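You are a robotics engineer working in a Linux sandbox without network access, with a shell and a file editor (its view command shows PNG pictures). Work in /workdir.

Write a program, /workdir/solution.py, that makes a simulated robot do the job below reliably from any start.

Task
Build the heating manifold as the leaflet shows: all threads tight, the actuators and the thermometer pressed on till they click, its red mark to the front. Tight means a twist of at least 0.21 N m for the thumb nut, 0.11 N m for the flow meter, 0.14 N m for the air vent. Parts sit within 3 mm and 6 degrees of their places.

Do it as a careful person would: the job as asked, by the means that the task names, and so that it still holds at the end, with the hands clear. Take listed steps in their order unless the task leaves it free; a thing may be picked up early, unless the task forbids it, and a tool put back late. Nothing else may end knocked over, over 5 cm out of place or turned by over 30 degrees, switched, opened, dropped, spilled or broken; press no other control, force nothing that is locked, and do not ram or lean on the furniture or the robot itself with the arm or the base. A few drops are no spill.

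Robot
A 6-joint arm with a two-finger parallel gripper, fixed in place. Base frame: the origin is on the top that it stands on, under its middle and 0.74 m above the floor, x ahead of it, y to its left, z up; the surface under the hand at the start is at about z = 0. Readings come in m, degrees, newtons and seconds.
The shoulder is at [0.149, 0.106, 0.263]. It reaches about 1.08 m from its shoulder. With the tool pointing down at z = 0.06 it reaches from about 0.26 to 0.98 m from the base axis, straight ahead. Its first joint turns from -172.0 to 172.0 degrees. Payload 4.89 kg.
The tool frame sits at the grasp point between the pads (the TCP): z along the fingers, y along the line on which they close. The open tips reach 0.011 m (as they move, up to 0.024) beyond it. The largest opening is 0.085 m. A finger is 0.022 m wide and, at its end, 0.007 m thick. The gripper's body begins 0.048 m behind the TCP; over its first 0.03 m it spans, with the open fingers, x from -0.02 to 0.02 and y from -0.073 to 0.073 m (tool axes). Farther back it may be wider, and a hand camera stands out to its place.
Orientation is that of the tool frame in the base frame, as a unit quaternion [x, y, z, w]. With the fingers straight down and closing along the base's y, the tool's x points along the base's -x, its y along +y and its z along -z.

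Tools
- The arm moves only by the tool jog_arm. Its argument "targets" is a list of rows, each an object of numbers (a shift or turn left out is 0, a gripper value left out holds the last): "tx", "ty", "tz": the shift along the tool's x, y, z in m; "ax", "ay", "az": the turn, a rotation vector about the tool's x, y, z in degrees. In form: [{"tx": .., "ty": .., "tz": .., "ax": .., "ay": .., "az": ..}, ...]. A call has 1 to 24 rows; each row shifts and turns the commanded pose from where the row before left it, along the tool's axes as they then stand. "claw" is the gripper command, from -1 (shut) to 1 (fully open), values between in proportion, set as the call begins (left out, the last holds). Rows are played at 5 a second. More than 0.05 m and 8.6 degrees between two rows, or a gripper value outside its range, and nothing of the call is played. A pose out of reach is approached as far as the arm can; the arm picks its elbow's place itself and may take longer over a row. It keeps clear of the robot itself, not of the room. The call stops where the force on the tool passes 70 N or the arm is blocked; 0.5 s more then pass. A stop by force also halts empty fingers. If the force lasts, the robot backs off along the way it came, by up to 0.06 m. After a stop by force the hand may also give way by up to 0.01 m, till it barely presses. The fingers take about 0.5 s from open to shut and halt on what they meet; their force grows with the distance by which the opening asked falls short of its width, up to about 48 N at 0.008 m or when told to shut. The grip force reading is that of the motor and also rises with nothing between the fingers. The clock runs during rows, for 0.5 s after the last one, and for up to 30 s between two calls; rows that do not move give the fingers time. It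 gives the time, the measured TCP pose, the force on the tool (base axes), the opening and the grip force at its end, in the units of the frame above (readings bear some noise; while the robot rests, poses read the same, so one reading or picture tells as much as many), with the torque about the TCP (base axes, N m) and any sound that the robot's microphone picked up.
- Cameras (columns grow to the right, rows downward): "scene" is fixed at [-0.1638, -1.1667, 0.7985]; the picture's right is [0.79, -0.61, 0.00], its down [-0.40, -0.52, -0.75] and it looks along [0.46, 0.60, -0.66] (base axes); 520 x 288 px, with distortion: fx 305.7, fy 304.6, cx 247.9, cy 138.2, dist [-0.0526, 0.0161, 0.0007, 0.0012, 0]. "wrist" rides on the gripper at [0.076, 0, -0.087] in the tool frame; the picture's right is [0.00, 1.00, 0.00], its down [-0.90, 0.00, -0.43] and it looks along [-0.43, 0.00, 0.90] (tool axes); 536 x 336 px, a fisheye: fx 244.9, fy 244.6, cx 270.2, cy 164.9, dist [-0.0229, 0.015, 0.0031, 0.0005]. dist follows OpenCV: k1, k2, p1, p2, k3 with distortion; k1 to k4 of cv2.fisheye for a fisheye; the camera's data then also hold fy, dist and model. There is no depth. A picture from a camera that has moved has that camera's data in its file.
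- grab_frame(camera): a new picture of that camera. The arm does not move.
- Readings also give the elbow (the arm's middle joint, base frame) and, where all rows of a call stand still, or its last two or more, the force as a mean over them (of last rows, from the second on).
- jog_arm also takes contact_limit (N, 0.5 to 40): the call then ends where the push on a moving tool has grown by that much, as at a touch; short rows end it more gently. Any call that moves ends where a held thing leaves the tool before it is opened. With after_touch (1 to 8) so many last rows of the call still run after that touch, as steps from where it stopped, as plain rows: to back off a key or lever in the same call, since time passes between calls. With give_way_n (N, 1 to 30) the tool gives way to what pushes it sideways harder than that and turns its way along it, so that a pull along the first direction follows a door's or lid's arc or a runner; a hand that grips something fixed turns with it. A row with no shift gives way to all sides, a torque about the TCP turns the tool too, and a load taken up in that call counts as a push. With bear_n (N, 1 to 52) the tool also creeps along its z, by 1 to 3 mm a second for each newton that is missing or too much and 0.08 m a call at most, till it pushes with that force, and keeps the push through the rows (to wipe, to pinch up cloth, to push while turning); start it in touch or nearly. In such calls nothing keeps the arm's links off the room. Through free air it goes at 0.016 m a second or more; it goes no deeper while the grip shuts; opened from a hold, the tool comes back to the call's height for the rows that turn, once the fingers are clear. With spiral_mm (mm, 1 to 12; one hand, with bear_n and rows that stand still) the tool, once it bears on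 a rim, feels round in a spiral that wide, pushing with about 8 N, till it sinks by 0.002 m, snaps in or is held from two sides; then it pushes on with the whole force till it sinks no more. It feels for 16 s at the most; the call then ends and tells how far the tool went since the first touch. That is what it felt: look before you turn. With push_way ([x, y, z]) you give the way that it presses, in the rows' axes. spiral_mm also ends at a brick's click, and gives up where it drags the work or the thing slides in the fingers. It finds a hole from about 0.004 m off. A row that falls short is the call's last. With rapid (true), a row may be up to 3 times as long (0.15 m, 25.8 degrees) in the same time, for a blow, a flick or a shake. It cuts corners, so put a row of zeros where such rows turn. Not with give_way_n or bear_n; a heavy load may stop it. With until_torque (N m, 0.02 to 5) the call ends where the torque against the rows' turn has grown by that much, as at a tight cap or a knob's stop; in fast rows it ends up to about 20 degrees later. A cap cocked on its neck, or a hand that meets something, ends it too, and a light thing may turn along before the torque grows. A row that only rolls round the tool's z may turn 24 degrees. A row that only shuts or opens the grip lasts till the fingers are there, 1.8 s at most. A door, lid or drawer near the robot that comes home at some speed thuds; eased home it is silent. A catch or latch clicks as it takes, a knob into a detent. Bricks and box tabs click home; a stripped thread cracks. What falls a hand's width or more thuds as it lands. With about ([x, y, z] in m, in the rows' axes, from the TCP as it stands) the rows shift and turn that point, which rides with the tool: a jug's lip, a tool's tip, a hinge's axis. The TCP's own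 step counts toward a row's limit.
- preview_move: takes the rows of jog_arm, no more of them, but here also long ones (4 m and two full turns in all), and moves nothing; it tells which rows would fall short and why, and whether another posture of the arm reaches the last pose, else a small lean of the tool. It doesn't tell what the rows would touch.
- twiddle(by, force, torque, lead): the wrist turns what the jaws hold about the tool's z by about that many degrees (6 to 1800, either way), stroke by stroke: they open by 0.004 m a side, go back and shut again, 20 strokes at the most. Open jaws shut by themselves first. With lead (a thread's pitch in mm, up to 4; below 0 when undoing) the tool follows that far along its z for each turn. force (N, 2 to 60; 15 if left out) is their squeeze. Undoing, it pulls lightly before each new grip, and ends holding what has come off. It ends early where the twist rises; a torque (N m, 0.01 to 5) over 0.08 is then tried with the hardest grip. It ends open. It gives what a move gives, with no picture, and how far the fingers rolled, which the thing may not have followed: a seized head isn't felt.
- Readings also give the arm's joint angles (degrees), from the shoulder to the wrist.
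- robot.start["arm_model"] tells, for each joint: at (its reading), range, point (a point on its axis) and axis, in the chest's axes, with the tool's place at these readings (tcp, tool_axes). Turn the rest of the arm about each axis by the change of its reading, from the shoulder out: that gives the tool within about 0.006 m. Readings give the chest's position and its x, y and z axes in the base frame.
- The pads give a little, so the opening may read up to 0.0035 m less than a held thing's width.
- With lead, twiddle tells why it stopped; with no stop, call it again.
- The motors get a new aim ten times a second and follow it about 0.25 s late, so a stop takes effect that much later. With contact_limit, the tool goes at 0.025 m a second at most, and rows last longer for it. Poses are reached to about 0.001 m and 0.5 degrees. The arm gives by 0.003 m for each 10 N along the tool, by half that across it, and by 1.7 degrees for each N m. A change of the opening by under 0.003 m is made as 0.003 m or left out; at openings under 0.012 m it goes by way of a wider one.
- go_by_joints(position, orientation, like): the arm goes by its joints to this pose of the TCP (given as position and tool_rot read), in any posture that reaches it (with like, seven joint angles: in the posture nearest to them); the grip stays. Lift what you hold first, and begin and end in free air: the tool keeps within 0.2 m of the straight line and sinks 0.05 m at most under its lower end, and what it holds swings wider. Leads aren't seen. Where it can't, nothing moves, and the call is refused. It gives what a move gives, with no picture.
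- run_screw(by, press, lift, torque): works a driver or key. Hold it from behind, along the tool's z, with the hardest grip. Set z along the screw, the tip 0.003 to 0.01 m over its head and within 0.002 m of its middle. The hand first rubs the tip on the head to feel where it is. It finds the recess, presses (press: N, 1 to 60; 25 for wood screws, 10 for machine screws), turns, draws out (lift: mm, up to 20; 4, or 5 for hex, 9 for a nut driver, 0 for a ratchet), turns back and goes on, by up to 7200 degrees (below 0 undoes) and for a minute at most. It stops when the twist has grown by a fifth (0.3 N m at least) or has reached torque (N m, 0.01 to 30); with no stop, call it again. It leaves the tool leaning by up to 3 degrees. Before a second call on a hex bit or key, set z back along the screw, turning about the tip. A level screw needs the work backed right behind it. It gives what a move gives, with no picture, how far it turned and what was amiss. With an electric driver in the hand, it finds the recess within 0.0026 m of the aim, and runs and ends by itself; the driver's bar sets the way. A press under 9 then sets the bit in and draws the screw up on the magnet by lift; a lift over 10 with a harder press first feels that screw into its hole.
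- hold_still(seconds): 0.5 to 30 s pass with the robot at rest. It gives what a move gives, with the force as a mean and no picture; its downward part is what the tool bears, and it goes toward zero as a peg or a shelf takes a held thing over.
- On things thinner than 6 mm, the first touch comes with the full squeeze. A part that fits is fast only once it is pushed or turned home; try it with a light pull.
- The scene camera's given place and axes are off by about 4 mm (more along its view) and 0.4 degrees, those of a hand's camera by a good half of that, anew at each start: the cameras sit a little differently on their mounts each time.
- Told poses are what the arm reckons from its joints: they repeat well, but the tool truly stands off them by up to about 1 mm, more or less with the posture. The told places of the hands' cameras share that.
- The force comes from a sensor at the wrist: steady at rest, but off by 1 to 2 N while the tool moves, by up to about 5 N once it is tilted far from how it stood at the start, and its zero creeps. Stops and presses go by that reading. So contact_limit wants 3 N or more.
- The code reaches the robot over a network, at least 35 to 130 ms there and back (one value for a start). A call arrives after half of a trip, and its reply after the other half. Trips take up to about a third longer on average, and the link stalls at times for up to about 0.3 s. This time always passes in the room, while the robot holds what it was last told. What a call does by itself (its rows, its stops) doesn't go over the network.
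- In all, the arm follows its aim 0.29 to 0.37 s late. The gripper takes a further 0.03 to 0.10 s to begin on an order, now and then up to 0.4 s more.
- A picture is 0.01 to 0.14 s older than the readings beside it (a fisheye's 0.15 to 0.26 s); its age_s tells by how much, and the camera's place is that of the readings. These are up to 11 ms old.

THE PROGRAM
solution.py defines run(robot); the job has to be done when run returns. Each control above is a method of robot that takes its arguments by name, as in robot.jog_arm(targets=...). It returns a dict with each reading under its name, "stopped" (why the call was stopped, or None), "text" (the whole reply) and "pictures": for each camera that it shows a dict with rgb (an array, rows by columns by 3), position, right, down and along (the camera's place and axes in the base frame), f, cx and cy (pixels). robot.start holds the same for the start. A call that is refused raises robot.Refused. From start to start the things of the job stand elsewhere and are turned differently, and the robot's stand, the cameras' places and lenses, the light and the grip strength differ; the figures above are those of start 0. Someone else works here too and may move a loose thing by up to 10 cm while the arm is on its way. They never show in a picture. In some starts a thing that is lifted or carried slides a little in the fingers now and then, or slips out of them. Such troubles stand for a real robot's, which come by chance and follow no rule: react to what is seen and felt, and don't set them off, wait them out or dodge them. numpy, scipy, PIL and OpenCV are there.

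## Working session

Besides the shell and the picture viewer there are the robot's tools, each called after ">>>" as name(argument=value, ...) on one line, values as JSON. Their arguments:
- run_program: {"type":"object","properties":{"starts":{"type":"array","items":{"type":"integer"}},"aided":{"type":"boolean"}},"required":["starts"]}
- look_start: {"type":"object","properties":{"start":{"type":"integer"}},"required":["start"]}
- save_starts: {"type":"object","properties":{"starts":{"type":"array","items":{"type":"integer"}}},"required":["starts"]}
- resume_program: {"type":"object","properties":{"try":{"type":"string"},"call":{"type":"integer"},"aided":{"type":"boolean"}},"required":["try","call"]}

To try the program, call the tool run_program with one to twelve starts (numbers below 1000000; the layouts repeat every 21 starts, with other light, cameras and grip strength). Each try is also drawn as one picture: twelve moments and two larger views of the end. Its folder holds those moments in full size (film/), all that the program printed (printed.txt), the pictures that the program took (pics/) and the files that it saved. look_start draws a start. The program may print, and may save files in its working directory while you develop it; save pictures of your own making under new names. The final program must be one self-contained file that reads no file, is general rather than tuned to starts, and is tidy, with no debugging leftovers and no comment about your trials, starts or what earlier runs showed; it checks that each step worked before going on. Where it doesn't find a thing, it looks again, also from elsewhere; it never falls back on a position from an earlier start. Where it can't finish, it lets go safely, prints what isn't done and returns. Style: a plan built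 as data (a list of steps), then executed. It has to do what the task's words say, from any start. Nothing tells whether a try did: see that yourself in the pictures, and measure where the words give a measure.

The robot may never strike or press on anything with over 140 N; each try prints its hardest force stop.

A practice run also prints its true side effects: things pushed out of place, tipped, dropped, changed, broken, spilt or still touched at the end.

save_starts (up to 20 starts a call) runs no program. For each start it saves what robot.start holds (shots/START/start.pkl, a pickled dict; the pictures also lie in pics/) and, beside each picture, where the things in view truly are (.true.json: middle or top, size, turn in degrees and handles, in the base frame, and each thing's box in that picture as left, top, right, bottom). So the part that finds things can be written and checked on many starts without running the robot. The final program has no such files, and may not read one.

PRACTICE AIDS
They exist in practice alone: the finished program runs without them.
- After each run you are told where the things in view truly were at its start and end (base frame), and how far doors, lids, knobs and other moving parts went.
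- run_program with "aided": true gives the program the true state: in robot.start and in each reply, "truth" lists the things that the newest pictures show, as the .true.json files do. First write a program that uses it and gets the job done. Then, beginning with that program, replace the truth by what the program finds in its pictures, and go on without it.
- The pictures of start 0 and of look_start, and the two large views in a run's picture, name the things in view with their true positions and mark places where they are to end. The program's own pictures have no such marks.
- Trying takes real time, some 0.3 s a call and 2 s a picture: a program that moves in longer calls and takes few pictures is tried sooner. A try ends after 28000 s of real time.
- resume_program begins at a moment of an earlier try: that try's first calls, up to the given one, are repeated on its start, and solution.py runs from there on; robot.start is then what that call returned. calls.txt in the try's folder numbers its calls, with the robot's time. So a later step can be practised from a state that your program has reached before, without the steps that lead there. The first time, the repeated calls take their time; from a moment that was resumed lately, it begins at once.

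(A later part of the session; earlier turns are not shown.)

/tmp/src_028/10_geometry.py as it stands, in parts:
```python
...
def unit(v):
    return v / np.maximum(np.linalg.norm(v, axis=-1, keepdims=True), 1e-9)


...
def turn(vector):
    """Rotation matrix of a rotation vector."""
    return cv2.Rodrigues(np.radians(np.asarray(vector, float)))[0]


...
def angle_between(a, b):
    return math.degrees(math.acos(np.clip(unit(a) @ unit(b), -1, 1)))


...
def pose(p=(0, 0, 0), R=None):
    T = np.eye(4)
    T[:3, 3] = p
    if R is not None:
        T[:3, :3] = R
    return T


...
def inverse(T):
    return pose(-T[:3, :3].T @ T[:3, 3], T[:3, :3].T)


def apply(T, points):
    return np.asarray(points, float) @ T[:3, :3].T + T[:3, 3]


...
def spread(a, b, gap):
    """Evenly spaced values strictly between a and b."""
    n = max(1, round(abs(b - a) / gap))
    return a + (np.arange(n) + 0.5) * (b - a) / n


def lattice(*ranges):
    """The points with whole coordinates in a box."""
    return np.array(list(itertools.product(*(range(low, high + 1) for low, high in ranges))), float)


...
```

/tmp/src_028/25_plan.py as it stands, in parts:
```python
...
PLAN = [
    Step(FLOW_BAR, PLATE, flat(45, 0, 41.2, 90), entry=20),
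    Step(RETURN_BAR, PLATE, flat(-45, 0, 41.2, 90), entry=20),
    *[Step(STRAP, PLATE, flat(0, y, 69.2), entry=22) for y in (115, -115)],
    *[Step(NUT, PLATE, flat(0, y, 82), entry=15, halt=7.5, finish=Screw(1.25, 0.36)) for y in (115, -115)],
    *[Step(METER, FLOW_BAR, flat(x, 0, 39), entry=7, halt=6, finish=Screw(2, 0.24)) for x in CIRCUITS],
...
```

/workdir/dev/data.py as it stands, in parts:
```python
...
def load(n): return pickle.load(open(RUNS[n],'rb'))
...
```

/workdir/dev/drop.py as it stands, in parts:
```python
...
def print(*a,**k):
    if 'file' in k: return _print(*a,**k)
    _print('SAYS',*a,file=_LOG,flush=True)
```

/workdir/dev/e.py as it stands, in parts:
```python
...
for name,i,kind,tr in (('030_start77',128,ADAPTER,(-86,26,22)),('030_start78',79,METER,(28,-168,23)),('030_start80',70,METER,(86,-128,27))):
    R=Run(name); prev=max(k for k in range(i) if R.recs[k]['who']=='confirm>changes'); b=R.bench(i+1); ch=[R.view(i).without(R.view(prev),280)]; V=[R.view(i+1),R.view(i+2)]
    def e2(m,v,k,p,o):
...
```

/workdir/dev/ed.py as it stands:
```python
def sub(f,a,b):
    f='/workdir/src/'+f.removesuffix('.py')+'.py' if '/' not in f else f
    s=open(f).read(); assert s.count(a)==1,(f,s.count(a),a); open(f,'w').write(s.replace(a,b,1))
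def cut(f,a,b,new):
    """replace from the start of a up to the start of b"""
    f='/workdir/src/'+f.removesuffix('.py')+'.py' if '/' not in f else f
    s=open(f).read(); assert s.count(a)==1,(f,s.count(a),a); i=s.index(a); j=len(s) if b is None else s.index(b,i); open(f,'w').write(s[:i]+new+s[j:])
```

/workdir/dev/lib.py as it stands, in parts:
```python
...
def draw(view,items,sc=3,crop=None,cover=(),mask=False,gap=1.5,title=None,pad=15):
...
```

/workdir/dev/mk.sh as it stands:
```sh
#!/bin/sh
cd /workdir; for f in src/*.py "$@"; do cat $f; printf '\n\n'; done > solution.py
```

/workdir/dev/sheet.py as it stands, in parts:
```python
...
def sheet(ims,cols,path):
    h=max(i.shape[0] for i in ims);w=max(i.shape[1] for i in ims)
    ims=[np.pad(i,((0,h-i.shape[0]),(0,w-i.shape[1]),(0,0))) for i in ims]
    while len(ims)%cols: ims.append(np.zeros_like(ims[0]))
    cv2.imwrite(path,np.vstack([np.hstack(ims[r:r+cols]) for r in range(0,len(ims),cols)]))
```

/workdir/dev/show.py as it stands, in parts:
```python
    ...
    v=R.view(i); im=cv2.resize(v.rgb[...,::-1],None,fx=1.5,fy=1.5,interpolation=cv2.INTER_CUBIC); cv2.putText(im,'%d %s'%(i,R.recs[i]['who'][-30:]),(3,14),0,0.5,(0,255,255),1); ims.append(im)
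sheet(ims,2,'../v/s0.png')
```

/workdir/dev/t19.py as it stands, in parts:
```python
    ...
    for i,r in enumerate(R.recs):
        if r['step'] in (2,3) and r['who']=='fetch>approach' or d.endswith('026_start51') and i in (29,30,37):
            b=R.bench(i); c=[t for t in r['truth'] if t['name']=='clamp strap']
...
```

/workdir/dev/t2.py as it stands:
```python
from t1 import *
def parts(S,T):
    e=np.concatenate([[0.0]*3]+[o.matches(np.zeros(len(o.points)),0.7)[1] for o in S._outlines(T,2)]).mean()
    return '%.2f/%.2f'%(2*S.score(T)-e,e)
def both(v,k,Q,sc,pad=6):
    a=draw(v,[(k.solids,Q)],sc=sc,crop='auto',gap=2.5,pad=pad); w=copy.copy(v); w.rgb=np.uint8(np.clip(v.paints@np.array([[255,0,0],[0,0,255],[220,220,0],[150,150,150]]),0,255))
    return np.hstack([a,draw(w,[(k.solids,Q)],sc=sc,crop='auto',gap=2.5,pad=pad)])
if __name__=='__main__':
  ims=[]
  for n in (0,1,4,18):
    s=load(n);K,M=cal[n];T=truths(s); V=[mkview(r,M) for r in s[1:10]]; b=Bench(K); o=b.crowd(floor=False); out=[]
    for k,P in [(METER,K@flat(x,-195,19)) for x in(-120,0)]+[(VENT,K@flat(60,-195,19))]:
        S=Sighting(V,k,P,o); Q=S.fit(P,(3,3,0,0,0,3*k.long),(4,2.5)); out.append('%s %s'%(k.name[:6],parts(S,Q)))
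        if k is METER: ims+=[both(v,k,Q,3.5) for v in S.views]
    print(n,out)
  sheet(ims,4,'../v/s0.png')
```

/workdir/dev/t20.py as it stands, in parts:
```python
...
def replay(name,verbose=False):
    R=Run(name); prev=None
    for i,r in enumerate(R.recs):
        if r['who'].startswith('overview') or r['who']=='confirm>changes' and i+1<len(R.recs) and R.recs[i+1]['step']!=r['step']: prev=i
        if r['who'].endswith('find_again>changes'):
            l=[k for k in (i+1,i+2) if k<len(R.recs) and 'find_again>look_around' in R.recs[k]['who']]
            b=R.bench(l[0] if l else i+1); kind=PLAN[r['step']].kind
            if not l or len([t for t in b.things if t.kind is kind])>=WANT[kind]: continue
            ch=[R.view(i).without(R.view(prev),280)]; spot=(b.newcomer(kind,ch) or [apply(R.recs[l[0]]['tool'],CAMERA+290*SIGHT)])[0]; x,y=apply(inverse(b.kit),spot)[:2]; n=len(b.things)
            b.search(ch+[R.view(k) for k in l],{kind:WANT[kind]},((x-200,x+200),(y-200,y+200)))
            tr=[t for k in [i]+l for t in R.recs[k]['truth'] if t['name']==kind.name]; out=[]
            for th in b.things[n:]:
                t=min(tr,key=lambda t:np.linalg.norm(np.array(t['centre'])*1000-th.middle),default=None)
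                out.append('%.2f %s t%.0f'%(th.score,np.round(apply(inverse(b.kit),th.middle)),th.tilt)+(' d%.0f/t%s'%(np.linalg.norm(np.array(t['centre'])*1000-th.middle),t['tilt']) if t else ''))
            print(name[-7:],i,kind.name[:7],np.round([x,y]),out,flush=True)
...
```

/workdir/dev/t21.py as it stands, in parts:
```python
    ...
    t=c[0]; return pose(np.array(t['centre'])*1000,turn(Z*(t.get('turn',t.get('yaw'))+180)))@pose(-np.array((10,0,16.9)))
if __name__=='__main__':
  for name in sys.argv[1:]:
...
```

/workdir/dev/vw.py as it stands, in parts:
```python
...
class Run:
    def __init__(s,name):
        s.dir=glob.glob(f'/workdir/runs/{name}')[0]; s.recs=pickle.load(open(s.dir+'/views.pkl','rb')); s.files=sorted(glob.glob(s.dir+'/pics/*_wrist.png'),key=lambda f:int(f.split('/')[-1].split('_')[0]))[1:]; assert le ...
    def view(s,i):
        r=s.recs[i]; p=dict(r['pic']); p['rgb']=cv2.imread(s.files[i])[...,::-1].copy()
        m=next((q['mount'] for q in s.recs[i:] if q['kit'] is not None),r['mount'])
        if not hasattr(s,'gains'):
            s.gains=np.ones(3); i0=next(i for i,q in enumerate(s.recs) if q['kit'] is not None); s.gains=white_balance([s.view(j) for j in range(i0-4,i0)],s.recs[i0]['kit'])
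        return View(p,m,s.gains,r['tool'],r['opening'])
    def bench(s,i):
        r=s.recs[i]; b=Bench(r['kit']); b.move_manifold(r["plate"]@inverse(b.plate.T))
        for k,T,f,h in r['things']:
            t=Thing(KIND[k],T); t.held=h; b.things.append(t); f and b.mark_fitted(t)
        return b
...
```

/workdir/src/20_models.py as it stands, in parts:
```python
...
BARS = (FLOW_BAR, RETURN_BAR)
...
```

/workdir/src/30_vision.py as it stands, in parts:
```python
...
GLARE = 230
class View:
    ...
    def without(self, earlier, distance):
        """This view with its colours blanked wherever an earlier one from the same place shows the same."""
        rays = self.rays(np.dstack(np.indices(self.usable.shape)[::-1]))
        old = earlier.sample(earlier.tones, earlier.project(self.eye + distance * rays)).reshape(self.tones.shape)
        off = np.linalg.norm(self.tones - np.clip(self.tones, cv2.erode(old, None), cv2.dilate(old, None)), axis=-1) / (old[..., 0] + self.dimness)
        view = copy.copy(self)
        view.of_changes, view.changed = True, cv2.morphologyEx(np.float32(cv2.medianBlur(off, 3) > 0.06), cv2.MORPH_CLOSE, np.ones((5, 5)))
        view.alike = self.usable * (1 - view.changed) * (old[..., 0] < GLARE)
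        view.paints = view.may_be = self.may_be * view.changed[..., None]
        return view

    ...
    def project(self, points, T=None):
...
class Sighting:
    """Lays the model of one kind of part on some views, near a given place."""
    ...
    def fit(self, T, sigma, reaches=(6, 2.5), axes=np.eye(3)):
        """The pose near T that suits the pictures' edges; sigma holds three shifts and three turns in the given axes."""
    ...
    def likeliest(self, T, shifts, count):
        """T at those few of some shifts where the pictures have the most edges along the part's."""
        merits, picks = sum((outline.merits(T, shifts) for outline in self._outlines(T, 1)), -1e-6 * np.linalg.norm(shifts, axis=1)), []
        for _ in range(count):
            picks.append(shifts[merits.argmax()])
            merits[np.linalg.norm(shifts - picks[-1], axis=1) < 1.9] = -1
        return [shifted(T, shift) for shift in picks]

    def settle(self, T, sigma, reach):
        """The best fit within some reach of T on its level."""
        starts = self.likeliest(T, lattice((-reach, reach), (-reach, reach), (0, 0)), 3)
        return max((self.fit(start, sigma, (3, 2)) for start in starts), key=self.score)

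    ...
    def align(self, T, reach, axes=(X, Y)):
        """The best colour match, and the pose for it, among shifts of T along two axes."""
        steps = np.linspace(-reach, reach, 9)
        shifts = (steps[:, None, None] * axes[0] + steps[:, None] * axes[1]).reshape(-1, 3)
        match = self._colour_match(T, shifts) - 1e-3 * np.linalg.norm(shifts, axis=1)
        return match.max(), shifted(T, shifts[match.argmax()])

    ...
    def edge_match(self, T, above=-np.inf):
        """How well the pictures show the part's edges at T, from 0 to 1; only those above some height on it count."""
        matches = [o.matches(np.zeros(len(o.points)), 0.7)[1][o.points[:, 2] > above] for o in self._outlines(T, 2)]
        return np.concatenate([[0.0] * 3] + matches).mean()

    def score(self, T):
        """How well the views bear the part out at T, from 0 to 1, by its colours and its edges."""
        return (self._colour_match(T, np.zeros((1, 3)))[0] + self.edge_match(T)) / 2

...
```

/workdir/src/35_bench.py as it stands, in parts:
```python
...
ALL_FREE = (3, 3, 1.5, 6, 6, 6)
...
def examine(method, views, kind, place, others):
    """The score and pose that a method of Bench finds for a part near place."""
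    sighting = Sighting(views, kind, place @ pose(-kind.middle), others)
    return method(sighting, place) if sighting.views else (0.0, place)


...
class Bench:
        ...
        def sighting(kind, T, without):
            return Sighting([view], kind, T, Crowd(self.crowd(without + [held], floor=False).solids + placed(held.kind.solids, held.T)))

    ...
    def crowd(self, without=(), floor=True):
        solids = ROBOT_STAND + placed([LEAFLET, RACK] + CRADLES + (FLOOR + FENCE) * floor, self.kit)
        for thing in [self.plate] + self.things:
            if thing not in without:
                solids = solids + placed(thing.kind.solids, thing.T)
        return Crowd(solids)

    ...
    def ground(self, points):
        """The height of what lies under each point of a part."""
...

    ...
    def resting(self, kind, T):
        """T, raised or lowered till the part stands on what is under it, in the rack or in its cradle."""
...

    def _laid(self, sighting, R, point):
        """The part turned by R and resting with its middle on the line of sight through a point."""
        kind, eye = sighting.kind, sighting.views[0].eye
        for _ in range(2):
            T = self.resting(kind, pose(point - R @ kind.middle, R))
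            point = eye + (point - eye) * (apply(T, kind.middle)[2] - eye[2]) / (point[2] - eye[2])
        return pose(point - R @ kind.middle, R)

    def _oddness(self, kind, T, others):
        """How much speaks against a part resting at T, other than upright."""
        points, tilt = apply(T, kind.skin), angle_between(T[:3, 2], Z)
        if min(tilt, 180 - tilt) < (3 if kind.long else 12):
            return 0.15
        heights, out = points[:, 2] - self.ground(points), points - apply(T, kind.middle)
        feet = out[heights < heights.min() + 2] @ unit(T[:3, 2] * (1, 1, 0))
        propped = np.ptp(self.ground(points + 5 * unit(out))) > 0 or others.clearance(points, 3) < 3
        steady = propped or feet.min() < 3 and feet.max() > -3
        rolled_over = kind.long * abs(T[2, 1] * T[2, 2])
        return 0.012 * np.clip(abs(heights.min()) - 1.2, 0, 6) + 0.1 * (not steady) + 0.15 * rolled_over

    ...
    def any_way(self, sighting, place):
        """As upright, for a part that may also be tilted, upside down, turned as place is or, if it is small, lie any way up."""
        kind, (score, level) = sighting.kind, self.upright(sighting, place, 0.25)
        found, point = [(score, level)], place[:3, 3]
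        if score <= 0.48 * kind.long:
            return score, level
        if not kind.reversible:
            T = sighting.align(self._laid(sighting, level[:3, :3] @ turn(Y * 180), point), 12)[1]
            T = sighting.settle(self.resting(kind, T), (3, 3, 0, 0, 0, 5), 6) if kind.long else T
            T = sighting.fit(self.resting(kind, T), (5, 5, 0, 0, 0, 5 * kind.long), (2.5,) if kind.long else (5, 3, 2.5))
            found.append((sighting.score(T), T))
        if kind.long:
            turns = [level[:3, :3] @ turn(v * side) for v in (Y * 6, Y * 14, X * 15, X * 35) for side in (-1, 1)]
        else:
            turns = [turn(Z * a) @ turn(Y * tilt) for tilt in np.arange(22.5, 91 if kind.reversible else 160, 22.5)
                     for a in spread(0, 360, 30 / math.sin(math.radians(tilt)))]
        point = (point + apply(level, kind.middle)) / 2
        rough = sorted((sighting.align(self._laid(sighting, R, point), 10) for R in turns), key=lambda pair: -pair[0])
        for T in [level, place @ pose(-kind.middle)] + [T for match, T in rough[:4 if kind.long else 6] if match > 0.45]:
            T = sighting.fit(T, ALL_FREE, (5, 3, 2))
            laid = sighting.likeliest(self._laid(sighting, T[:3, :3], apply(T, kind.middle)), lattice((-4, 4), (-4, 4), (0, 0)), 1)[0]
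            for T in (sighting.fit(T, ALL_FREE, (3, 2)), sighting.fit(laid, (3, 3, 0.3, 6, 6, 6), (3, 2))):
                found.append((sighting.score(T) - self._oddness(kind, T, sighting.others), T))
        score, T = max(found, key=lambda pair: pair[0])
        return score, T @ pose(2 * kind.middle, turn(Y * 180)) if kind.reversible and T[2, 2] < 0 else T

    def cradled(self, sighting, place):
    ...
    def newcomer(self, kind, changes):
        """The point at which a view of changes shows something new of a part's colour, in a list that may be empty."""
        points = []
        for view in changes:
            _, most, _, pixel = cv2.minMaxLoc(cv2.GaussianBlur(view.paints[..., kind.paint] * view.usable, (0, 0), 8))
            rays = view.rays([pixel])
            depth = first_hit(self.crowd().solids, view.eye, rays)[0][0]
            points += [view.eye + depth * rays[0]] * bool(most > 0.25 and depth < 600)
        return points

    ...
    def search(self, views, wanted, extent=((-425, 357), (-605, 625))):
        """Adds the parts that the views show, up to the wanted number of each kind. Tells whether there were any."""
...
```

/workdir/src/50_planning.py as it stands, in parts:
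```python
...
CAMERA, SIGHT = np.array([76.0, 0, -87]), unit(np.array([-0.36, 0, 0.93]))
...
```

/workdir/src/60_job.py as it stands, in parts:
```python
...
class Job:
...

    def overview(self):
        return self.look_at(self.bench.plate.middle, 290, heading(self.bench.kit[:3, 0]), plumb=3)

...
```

View /workdir/v/s0.png

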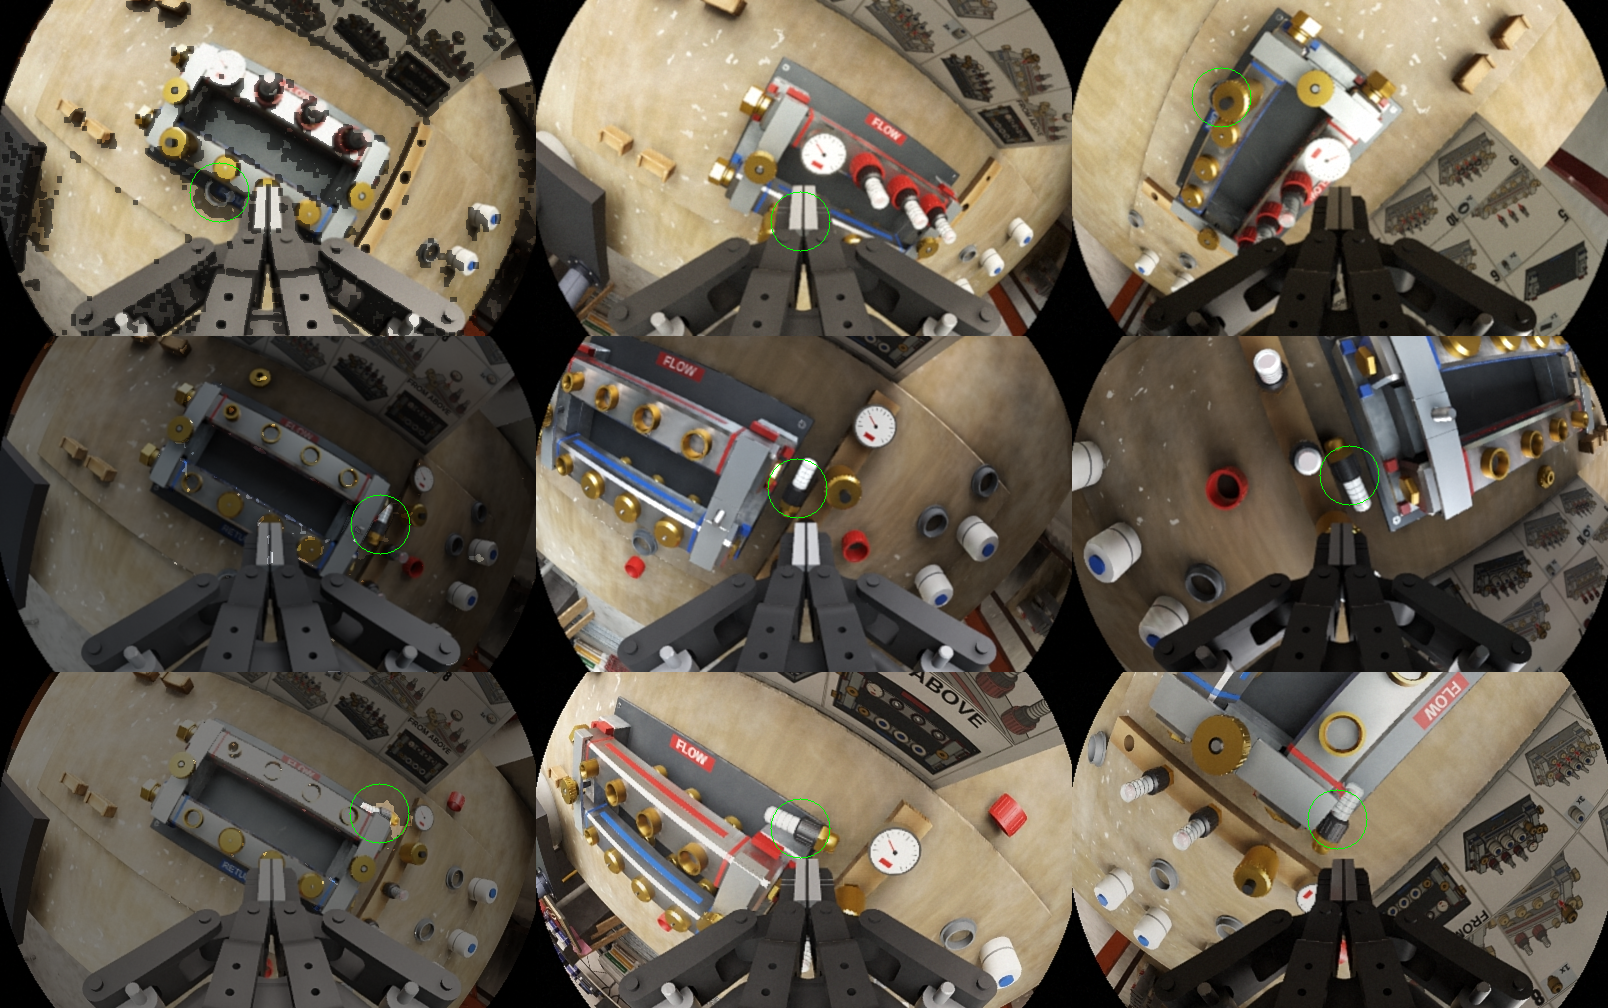

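```bash
cd /workdir/dev; grep -l DROPPED ../runs/*/log.txt | cut -d/ -f3 | cut -c1-3 | uniq -c; cat > t22.py <<'E'
# benchmark: find_again searches replayed
from vw import *
import glob, multiprocessing as mp
def cases():
    out=[]
    for d in sorted(glob.glob('/workdir/runs/02[5-9]_*')+glob.glob('/workdir/runs/03*')):
        if not os.path.exists(d+'/views.pkl'): continue
        recs=pickle.load(open(d+'/views.pkl','rb')); prev=None; seen=set()
        for i,r in enumerate(recs):
            if r['who'].startswith('overview') or r['who']=='confirm>changes' and i+1<len(recs) and recs[i+1]['step']!=r['step']: prev=i
            if r['who']=='recover>find_again>changes' and r['step'] not in seen and PLAN[r['step']].kind not in BARS:
                l=[k for k in (i+1,i+2) if k<len(recs) and 'find_again>look_around' in recs[k]['who']]; seen.add(r['step'])
                if l and prev is not None: out.append((d.split('/')[-1],i,prev,l))
    return out
def one(c):
    name,i,prev,l=c
    try: R=Run(name)
    except AssertionError: return None
    b=R.bench(l[0]); kind=PLAN[R.recs[i]['step']].kind; have=[t for t in b.things if t.kind is kind]
    if len(have)>=WANT[kind]: return None
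    tr=[t for k in [i]+l+[l[-1]+1] if k<len(R.recs) for t in R.recs[k]['truth'] if t['name']==kind.name and all(np.linalg.norm(np.array(t['centre'])*1000-h.middle)>14 for h in have)]
    t0=time.process_time(); ch=[R.view(i).without(R.view(prev),280)]; nc=b.newcomer(kind,ch); spot=apply(R.recs[l[0]]['tool'],CAMERA+(200+90*(kind.long or not nc))*SIGHT); x,y=apply(inverse(b.kit),spot)[:2]; n=len(b.things)
    b.search(ch+[R.view(k) for k in l],{kind:len(have)+1},((x-200,x+200),(y-200,y+200)))
    K=inverse(b.kit); s='%s %3d %-7s'%(name.replace('start',''),i,kind.name[:7]); res='none'
    if tr: s+=' true %s t%d'%(np.round(apply(K,np.array(tr[0]['centre'])*1000)).astype(int),tr[0]['tilt'])+(' nc%.0f'%np.linalg.norm((nc[0]-np.array(tr[0]['centre'])*1000)[:2]) if nc else ' nc-')
    for th in b.things[n:]:
        s+=' -> %.2f %s t%.0f'%(th.score,np.round(apply(K,th.middle)).astype(int),th.tilt); res='?'
        if tr:
            t=min(tr,key=lambda t:np.linalg.norm(np.array(t['centre'])*1000-th.middle)); d=np.linalg.norm(np.array(t['centre'])*1000-th.middle); e=abs(t['tilt']-th.tilt)
            if kind.reversible: e=min(e,abs(180-t['tilt']-th.tilt))
            res='ok' if d<5 and e<15 else 'rough' if d<25 else 'PHANTOM'
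    return res,s,time.process_time()-t0
if __name__=='__main__':
    C=[c for c in cases() if len(sys.argv)<3 or any(a in '%s:%d'%(c[0].replace('start',''),c[1]) for a in sys.argv[2:])]
    with mp.Pool(2) as p: out=[o for o in p.map(one,C,1) if o]
    open('/tmp/t22_%s.txt'%sys.argv[1],'w').write(''.join('%s %s\n'%(o[1],o[0]) for o in out))
    print(Counter(o[0] for o in out),'mean cpu %.1f'%np.mean([o[2] for o in out]))
    for o in out:
        if o[0] not in('ok','?') or len(sys.argv)>2: print(o[1],o[0])
E
export OMP_NUM_THREADS=1 OPENBLAS_NUM_THREADS=1; time python t22.py base
```

```text
      4 020
      8 022
      8 026
      7 028
      8 030
Counter({'ok': 83, '?': 28, 'none': 16, 'PHANTOM': 6, 'rough': 5}) mean cpu 2.9
026_40  30 clamp s true [-21  92  88] t11 nc20 none
026_42  58 flow me true [ -28 -177   33] t76 nc5 -> 0.57 [ -24 -167   43] t24 rough
026_43  73 lock ri true [-469 1920 -725] t90 nc- none
026_44  27 clamp s true [125 319  38] t12 nc316 none
026_44  43 thumb n true [ 147 -313   20] t0 nc- -> 0.60 [ 147 -312   22] t39 rough
026_48  25 clamp s true [48 96 80] t14 nc33 -> 0.57 [ 37  86 103] t14 PHANTOM
026_48 196 valve a true [-201 -162   26] t180 nc- -> 0.65 [-196 -165   28] t152 rough
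028_52  27 clamp s true [134 443  10] t0 nc470 -> 0.57 [ 80 -76  22] t180 PHANTOM
028_53  73 lock ri true [-137   29   23] t0 nc376 none
028_53 160 adapter true [  64 -301   18] t0 nc359 -> 0.64 [ 7 43 22] t180 PHANTOM
028_54 134 valve a none
028_55 140 valve a true [-123   26   38] t0 nc403 none
028_59  21 clamp s true [-44 277  24] t90 nc- none
029_63  39 thumb n true [ -39 -123   90] t180 nc80 -> 0.67 [ -40 -122   90] t0 rough
029_66 100 valve a true [ -89 -397   38] t0 nc508 none
030_73 132 valve a true [ -67 -279   38] t0 nc356 -> 0.58 [ -2 -72  88] t118 PHANTOM
030_74  30 clamp s true [  1 115  76] t0 nc24 none
030_74  59 flow me true [  -4 -164   23] t92 nc459 none
030_74 144 thermom none
030_74 171 adapter true [-124  -26   18] t0 nc174 none
030_74 199 valve a none
030_77  21 clamp s true [  0 114  76] t0 nc48 none
030_77  33 thumb n true [ 180 -392   14] t90 nc528 none
030_77 128 adapter true [-86  25  22] t0 nc147 -> 0.58 [82 60 33] t110 PHANTOM
030_78  59 clamp s true [   0 -115   76] t0 nc27 -> 0.67 [  -2 -106  100] t16 PHANTOM
030_78  71 thumb n true [128  89  20] t180 nc4 -> 0.70 [128  89  20] t0 rough
030_80  38 thumb n true [ 114 -338   22] t173 nc693 none
real	3m32.787s
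user	6m57.577s
sys	0m2.157s
```

```bash
cd /workdir/dev; cp -r ../src /tmp/src_030; python - <<'E'
from ed import *
sub('30_vision',"""        off = np.linalg.norm(self.tones""","""        exposure = np.median(((self.tones[..., 0] + 1) / (old[..., 0] + 1))[(self.usable > 0) & (old[..., 0] < GLARE)])
        glared, old = old[..., 0] >= GLARE, np.minimum(old * exposure, 255)
        off = np.linalg.norm(self.tones""")
sub('30_vision',"(1 - view.changed) * (old[..., 0] < GLARE)","(1 - view.changed) * ~glared")
E
./mk.sh; cat > e.py <<'E'
from t22 import *
ims=[]
for name,i,prev,l in cases():
    if '%s:%d'%(name.replace('start',''),i) in sys.argv[1:]:
        R=Run(name); v=R.view(i).without(R.view(prev),280); im=v.rgb[...,::-1].copy(); im[v.changed==0]//=3; b=R.bench(l[0]); kind=PLAN[R.recs[i]['step']].kind
        for p in b.newcomer(kind,[v]): cv2.circle(im,tuple(np.round(v.project(p)).astype(int)),30,(0,255,0),1)
        cv2.putText(im,'%s %d %s'%(name,i,kind.name),(3,14),0,0.5,(0,255,255),1); ims.append(im)
sheet(ims,3,'../v/s0.png')
E
python e.py 026_44:27 028_52:27 028_53:73 028_53:160 028_55:140 029_66:100 030_73:132 030_74:59 030_74:171 030_77:33 030_77:128 030_80:38
```

```text
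(no output)
```

View /workdir/v/s0.png

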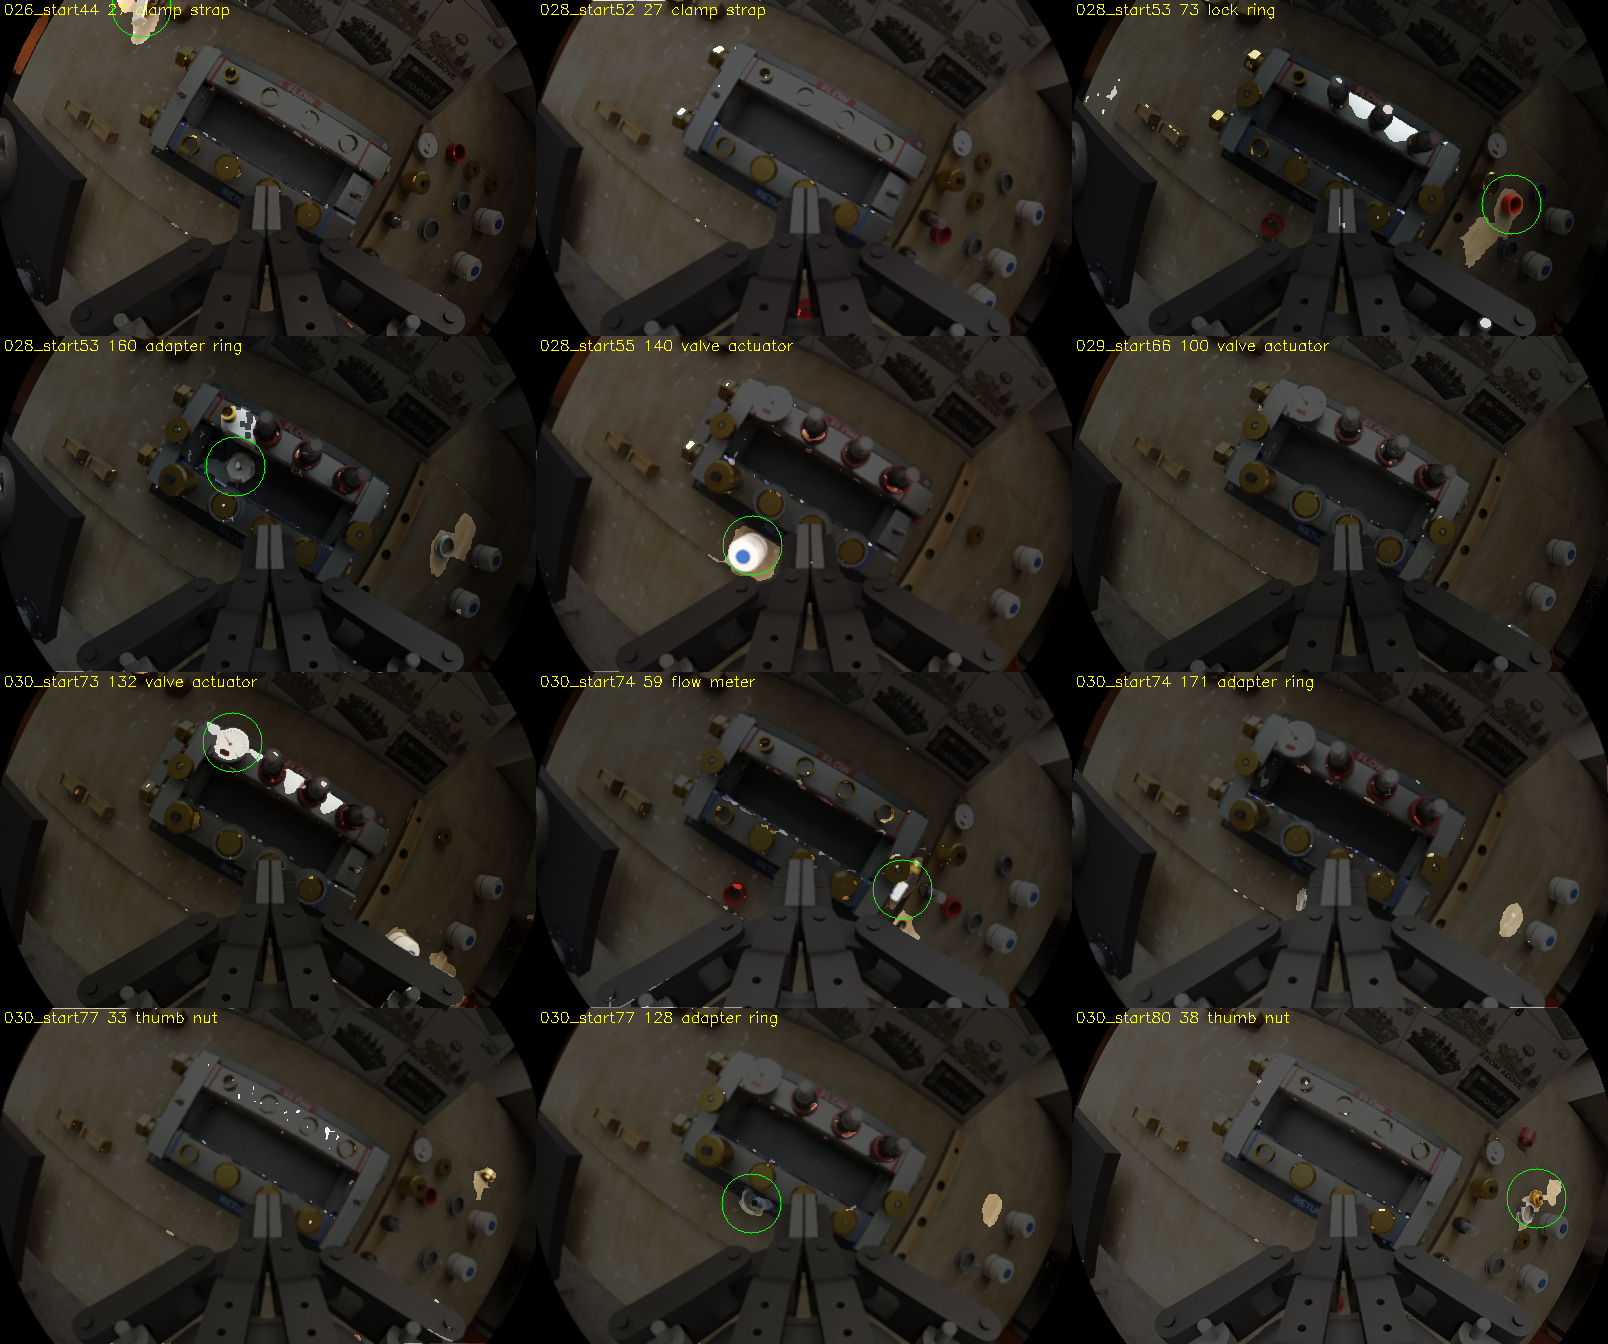

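```bash
cd /workdir/dev; python - <<'E'
from ed import *
cut('30_vision',"        exposure = np.median(","        view = copy.copy(self)\n        view.of_changes","""        glared = old[..., 0] >= GLARE
        exposure = np.median(((self.tones[..., 0] + 1) / (old[..., 0] + 1))[(self.usable > 0) & ~glared])
        low = np.minimum(old * exposure, 255)
        high = np.where(glared[..., None], np.maximum(low, old), low)
        off = np.linalg.norm(self.tones - np.clip(self.tones, cv2.erode(low, None), cv2.dilate(high, None)), axis=-1) / (low[..., 0] + self.dimness)
""")
sub('35_bench',"(0, 0), 8))","(0, 0), 6))")
E
./mk.sh; time python t22.py b
```

```text
Counter({'ok': 85, '?': 27, 'none': 18, 'rough': 6, 'PHANTOM': 2}) mean cpu 2.4
026_40  30 clamp s true [-21  92  88] t11 nc17 none
026_42  58 flow me true [ -28 -177   33] t76 nc5 -> 0.57 [ -24 -167   43] t24 rough
026_43  73 lock ri true [-469 1920 -725] t90 nc- none
026_44  27 clamp s true [125 319  38] t12 nc25 none
026_44  43 thumb n true [ 147 -313   20] t0 nc- -> 0.60 [ 147 -312   22] t39 rough
026_48 196 valve a true [-201 -162   26] t180 nc- -> 0.65 [-196 -165   28] t152 rough
028_52  27 clamp s true [134 443  10] t0 nc- none
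028_53  73 lock ri true [-137   29   23] t0 nc376 none
028_53 160 adapter true [  64 -301   18] t0 nc358 -> 0.64 [-5 42 37] t79 PHANTOM
028_54 134 valve a none
028_55 140 valve a true [-123   26   38] t0 nc6 none
028_55 150 valve a none
028_59  21 clamp s true [-44 277  24] t90 nc- none
029_63  39 thumb n true [ -39 -123   90] t180 nc10 -> 0.67 [ -40 -122   90] t0 rough
029_66 100 valve a true [ -89 -397   38] t0 nc- none
030_73 132 valve a true [ -67 -279   38] t0 nc371 none
030_74  30 clamp s true [  1 115  76] t0 nc51 none
030_74  59 flow me true [  -4 -164   23] t92 nc15 none
030_74 144 thermom none
030_74 171 adapter true [-124  -26   18] t0 nc175 -> 0.57 [11 98 98] t92 PHANTOM
030_74 199 valve a none
030_77  21 clamp s true [  0 114  76] t0 nc50 none
030_77  33 thumb n true [ 180 -392   14] t90 nc13 none
030_78  59 clamp s true [   0 -115   76] t0 nc24 -> 0.71 [  -4 -107   95] t8 rough
030_78  71 thumb n true [128  89  20] t180 nc4 -> 0.70 [128  89  20] t0 rough
030_80  38 thumb n true [ 114 -338   22] t173 nc7 none
real	2m59.059s
user	5m49.892s
sys	0m2.236s
```

```bash
cd /workdir/dev; cat > t23.py <<'E'
# benchmark: any_way on tumbled parts, from a rough place
from vw import *
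import glob, multiprocessing as mp
def cases():
    out=[]
    for d in sorted(glob.glob('/workdir/runs/02[2-9]_*')+glob.glob('/workdir/runs/03*')):
        if not os.path.exists(d+'/views.pkl'): continue
        recs=pickle.load(open(d+'/views.pkl','rb')); seen=[]
        for i,r in enumerate(recs[:-1]):
            if r['step'] is None or r['step']>19 or r['kit'] is None or r['in_hand'] is not None or PLAN[r['step']].kind.long: continue
            if not all(q['who'].endswith(('look_around>look_at','fetch>approach','approach>look_at')) and q['step']==r['step'] for q in recs[i:i+2]): continue
            kind=PLAN[r['step']].kind
            for t in r['truth']:
                c=np.array(t['centre'])*1000; k=apply(inverse(r['kit']),c)
                if t['name']!=kind.name or any(np.linalg.norm(c-s)<5 for s in seen): continue
                if max(angle_between(c-apply(q['tool'],CAMERA),q['tool'][:3,:3]@SIGHT) for q in recs[i:i+2])>25 or k[2]<0: continue
                near=abs(k[0])<125 and abs(k[1])<180
                fitted=any(f and np.linalg.norm(apply(T,kind.middle)-c)<15 for n,T,f,h in r['things'] if n==kind.name)
                if not fitted and (t['tilt']>30 or near and k[2]<75): seen.append(c); out.append((d.split('/')[-1],i,c,t['tilt'],near))
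    return out
def one(c):
    name,i,mid,tilt,near=c
    try: R=Run(name)
    except AssertionError: return None
    b=R.bench(i); kind=PLAN[R.recs[i]['step']].kind; b.things=[t for t in b.things if t.fitted or t.kind is not kind or np.linalg.norm(t.middle-mid)>30]
    V=[R.view(i),R.view(i+1)]; rng=np.random.default_rng(i); res=[]; t0=time.process_time(); s='%s %3d %-7s %s t%d'%(name.replace('start',''),i,kind.name[:7],np.round(apply(inverse(b.kit),mid)).astype(int),tilt)
    for _ in range(2):
        p=mid+np.r_[rng.normal(0,5,2),0]; p=p+unit(V[0].eye-p)*rng.uniform(-12,20)
        sc,T=examine(b.any_way,V,kind,pose(p),b.crowd(floor=False)); d=np.linalg.norm(apply(T,kind.middle)-mid); t=angle_between(T[:3,2],Z); e=abs(t-tilt)
        if kind.reversible: e=min(e,abs(180-t-tilt))
        res.append('ok' if d<5 and e<15 and sc>0.55 else 'low' if d<5 and e<15 else 'bad'); s+=' | %.2f d%.0f t%.0f'%(sc,d,t)
    return res,s,(time.process_time()-t0)/2,near
if __name__=='__main__':
    C=[c for c in cases() if len(sys.argv)<2 or any(a in '%s:%d'%(c[0].replace('start',''),c[1]) for a in sys.argv[1:])]
    with mp.Pool(2) as p: out=[o for o in p.map(one,C,1) if o]
    for near in (0,1): print('near' if near else 'open',Counter(r for o in out if o[3]==near for r in o[0]))
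    print('mean cpu %.2f'%np.mean([o[2] for o in out]))
    for o in out:
        if o[0]!=['ok','ok'] or len(sys.argv)>1: print(o[1])
E
time python t23.py
```

```text
open Counter({'ok': 102, 'bad': 9, 'low': 1})
near Counter({'ok': 59, 'bad': 22, 'low': 1})
mean cpu 0.65
025_26  42 thumb n [ 184 -245   12] t48 | 0.70 d1 t44 | 0.63 d3 t23
025_26  86 adapter [   7 -115   98] t32 | 0.50 d34 t110 | 0.56 d5 t31
025_30  81 adapter [ -64 -166   26] t150 | 0.53 d39 t148 | 0.55 d25 t122
025_34  45 thumb n [ 111 -255   20] t180 | 0.65 d1 t0 | 0.59 d1 t22
026_40 101 thumb n [34 -5 92] t90 | 0.60 d5 t109 | 0.67 d1 t86
026_40 118 flow me [-11   5  27] t92 | 0.66 d8 t87 | 0.54 d75 t113
026_42  59 flow me [ -28 -177   33] t76 | 0.46 d12 t18 | 0.60 d2 t72
026_45  97 flow me [225 425  10] t92 | 0.47 d3 t90 | 0.69 d0 t90
026_47  67 flow me [ 16 -35  48] t16 | 0.62 d7 t18 | 0.53 d6 t89
026_47 164 adapter [ -6 -65  34] t180 | 0.67 d12 t180 | 0.65 d12 t0
026_47 164 adapter [-11 -65  22] t0 | 0.70 d5 t180 | 0.70 d5 t180
026_51  55 flow me [ 15 -57  47] t2 | 0.59 d15 t0 | 0.53 d66 t0
028_56  81 flow me [142  25  23] t92 | 0.67 d4 t109 | 0.71 d1 t94
028_56  89 flow me [142 -26  23] t92 | 0.68 d5 t110 | 0.70 d4 t74
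028_58  52 thumb n [  -7 -157   24] t48 | 0.79 d1 t49 | 0.60 d2 t92
029_63  40 thumb n [ -39 -123   90] t180 | 0.70 d2 t43 | 0.70 d1 t0
030_76 162 valve a [-125 -108   34] t90 | 0.57 d9 t114 | 0.58 d9 t116
030_77  59 flow me [140  25  23] t92 | 0.68 d5 t76 | 0.80 d2 t92
030_78  80 flow me [  29 -168   23] t92 | 0.53 d3 t79 | 0.57 d3 t80
030_80  41 thumb n [ 114 -338   22] t173 | 0.70 d2 t0 | 0.71 d2 t0
030_80  71 flow me [  86 -128   27] t92 | 0.78 d1 t92 | 0.46 d69 t110
real	1m19.869s
user	2m34.740s
sys	0m1.644s
```

```bash
cd /workdir/dev; python - <<'E'
from ed import *
cut('35_bench',"    def _laid(self","    def _oddness",'''    def _laid(self, sighting, R, point, roughly=False):
        """The part turned by R and resting with its middle on the line of sight through a point; roughly, on what is under most of its foot."""
        kind, eye = sighting.kind, sighting.views[0].eye
        for _ in range(2):
            T = pose(point - R @ kind.middle, R)
            points = apply(T, kind.skin)
            foot = points[points[:, 2] < points[:, 2].min() + 4]
            height = point[2] + np.median(self.ground(foot)) - foot[:, 2].min() if roughly else apply(self.resting(kind, T), kind.middle)[2]
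            point = eye + (point - eye) * (height - eye[2]) / (point[2] - eye[2])
        return pose(point - R @ kind.middle, R)

''')
sub('35_bench',"sighting.align(self._laid(sighting, R, point), 10) for R in turns)","sighting.align(self._laid(sighting, R, point, not kind.long), 10) for R in turns)")
E
./mk.sh; time python t23.py
```

```text
open Counter({'ok': 102, 'bad': 9, 'low': 1})
near Counter({'ok': 62, 'bad': 20})
mean cpu 0.63
025_26  42 thumb n [ 184 -245   12] t48 | 0.70 d1 t44 | 0.63 d3 t23
025_26  86 adapter [   7 -115   98] t32 | 0.55 d7 t46 | 0.48 d2 t137
025_30  81 adapter [ -64 -166   26] t150 | 0.62 d7 t138 | 0.62 d6 t138
025_34  45 thumb n [ 111 -255   20] t180 | 0.65 d1 t0 | 0.59 d1 t22
026_40 118 flow me [-11   5  27] t92 | 0.66 d8 t87 | 0.65 d11 t62
026_45  97 flow me [225 425  10] t92 | 0.47 d3 t90 | 0.69 d0 t90
026_47  67 flow me [ 16 -35  48] t16 | 0.62 d13 t19 | 0.54 d17 t37
026_47 164 adapter [ -6 -65  34] t180 | 0.67 d12 t180 | 0.65 d12 t0
026_47 164 adapter [-11 -65  22] t0 | 0.70 d5 t180 | 0.70 d5 t180
026_51  55 flow me [ 15 -57  47] t2 | 0.59 d15 t0 | 0.65 d9 t25
028_56  81 flow me [142  25  23] t92 | 0.67 d4 t109 | 0.71 d1 t94
028_56  89 flow me [142 -26  23] t92 | 0.68 d5 t110 | 0.70 d4 t74
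028_58  52 thumb n [  -7 -157   24] t48 | 0.79 d1 t49 | 0.63 d5 t135
029_63  40 thumb n [ -39 -123   90] t180 | 0.70 d2 t43 | 0.70 d1 t0
030_76 162 valve a [-125 -108   34] t90 | 0.57 d9 t114 | 0.58 d9 t116
030_77  59 flow me [140  25  23] t92 | 0.68 d5 t76 | 0.80 d2 t92
030_78  80 flow me [  29 -168   23] t92 | 0.61 d3 t106 | 0.55 d7 t67
030_80  41 thumb n [ 114 -338   22] t173 | 0.70 d2 t0 | 0.71 d2 t0
real	1m17.939s
user	2m30.127s
sys	0m1.433s
```

```bash
cd /workdir/dev; cat > e.py <<'E'
from t23 import *
ims=[]
for name,i,mid,tilt,near in cases():
    if '%s:%d'%(name.replace('start',''),i) in sys.argv[1:]:
        R=Run(name); b=R.bench(i); kind=PLAN[R.recs[i]['step']].kind; b.things=[t for t in b.things if t.fitted or t.kind is not kind or np.linalg.norm(t.middle-mid)>30]; V=[R.view(i),R.view(i+1)]
        S=Sighting(V,kind,pose(mid-kind.middle),b.crowd(floor=False)); out=name
        for Rr in (np.eye(3),turn(X*180)):
            T=S.settle(pose(mid-Rr@kind.middle,Rr),(3,3,0,0,0,0),4); t=' %.2f e%.2f d%.1f'%(S.score(T),S.edge_match(T),np.linalg.norm(apply(T,kind.middle)-mid)); out+=t
            ims+=[draw(v,[(kind.solids,T)],sc=5,crop='auto',pad=8) for v in V]
        print(out)
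sheet(ims,4,'../v/s0.png')
E
python e.py 025_34:45 029_63:40 030_80:41
```

```text
025_start34 0.63 e0.69 d0.8 0.59 e0.60 d2.0
029_start63 0.68 e0.51 d0.7 0.69 e0.50 d1.3
030_start80 0.64 e0.54 d1.3 0.71 e0.59 d0.6
```

View /workdir/v/s0.png

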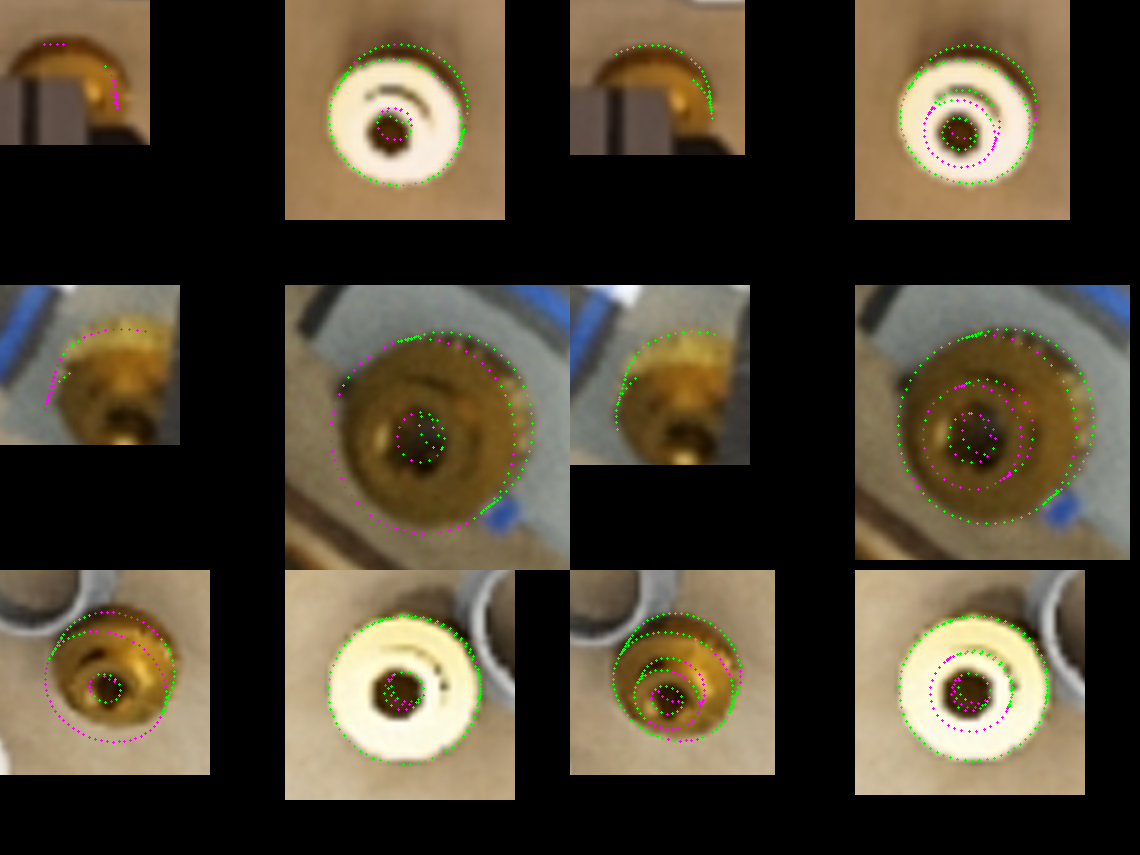

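```bash
cd /workdir/dev; python - <<'E'
from ed import *
cut('35_bench',"        if not kind.reversible:\n            T = sighting.align","        score, T = max(found, key=lambda pair: pair[0])\n        return score, T @",'''        if not kind.reversible:
            T = sighting.align(self._laid(sighting, level[:3, :3] @ turn(Y * 180), point), 12)[1]
            T = sighting.settle(self.resting(kind, T), (3, 3, 0, 0, 0, 5 * kind.long), 6)
            T = sighting.fit(self.resting(kind, T), (3, 3, 0, 0, 0, 5 * kind.long), (2.5,))
            found.append((sighting.score(T), T))
        if kind.long:
            turns = [level[:3, :3] @ turn(v * side) for v in (Y * 6, Y * 14, X * 15, X * 35) for side in (-1, 1)]
        else:
            turns = [turn(Z * a) @ turn(Y * tilt) for tilt in np.arange(22.5, 91 if kind.reversible else 160, 22.5)
                     for a in spread(0, 360, 18 if tilt == 90 else 30 / math.sin(math.radians(tilt)))]
        point = (point + apply(level, kind.middle)) / 2
        rough = sorted((sighting.align(self._laid(sighting, R, point, not kind.long), 10) for R in turns), key=lambda pair: -pair[0])
        rough = [sighting.likeliest(T, 1.5 * lattice((-4, 4), (-4, 4), (0, 0)), 1)[0] for match, T in rough[:20] if match > 0.45]
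        starts = [level, place @ pose(-kind.middle)] + sorted(rough, key=sighting.score)[-5:]
        for T in starts + [T @ pose(2 * kind.middle, turn(X * 180)) for T in starts[:2] if kind.long]:
            T = sighting.fit(T, ALL_FREE, (5, 3, 2))
            laid = sighting.likeliest(self._laid(sighting, T[:3, :3], apply(T, kind.middle)), lattice((-4, 4), (-4, 4), (0, 0)), 1)[0]
            for T in (sighting.fit(T, ALL_FREE, (3, 2)), sighting.fit(laid, (3, 3, 0.3, 6, 6, 6), (3, 2))):
                found.append((sighting.score(T) - self._oddness(kind, T, sighting.others), T))
''')
E
./mk.sh; time python t23.py
```

```text
open Counter({'ok': 105, 'bad': 7})
near Counter({'ok': 64, 'bad': 17, 'low': 1})
mean cpu 0.84
025_26  86 adapter [   7 -115   98] t32 | 0.53 d54 t158 | 0.50 d1 t139
025_30  81 adapter [ -64 -166   26] t150 | 0.63 d6 t138 | 0.62 d6 t138
025_34  45 thumb n [ 111 -255   20] t180 | 0.65 d1 t0 | 0.59 d1 t22
026_40 118 flow me [-11   5  27] t92 | 0.77 d2 t91 | 0.66 d18 t48
026_42  59 flow me [ -28 -177   33] t76 | 0.50 d8 t93 | 0.60 d2 t71
026_47  67 flow me [ 16 -35  48] t16 | 0.61 d12 t16 | 0.50 d17 t17
026_47 164 adapter [ -6 -65  34] t180 | 0.69 d12 t180 | 0.68 d12 t180
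026_47 164 adapter [-11 -65  22] t0 | 0.70 d5 t180 | 0.70 d5 t180
026_48 167 adapter [  -4 -165   35] t137 | 0.54 d3 t136 | 0.50 d9 t138
026_51  55 flow me [ 15 -57  47] t2 | 0.65 d10 t26 | 0.59 d16 t24
029_63  40 thumb n [ -39 -123   90] t180 | 0.70 d2 t43 | 0.70 d1 t0
030_74  47 thumb n [ 178 -301   13] t57 | 0.74 d3 t41 | 0.75 d1 t57
030_78  72 thumb n [128  89  20] t180 | 0.71 d3 t25 | 0.70 d3 t25
030_80  41 thumb n [ 114 -338   22] t173 | 0.70 d2 t0 | 0.71 d2 t0
real	1m41.348s
user	3m11.279s
sys	0m1.869s
```

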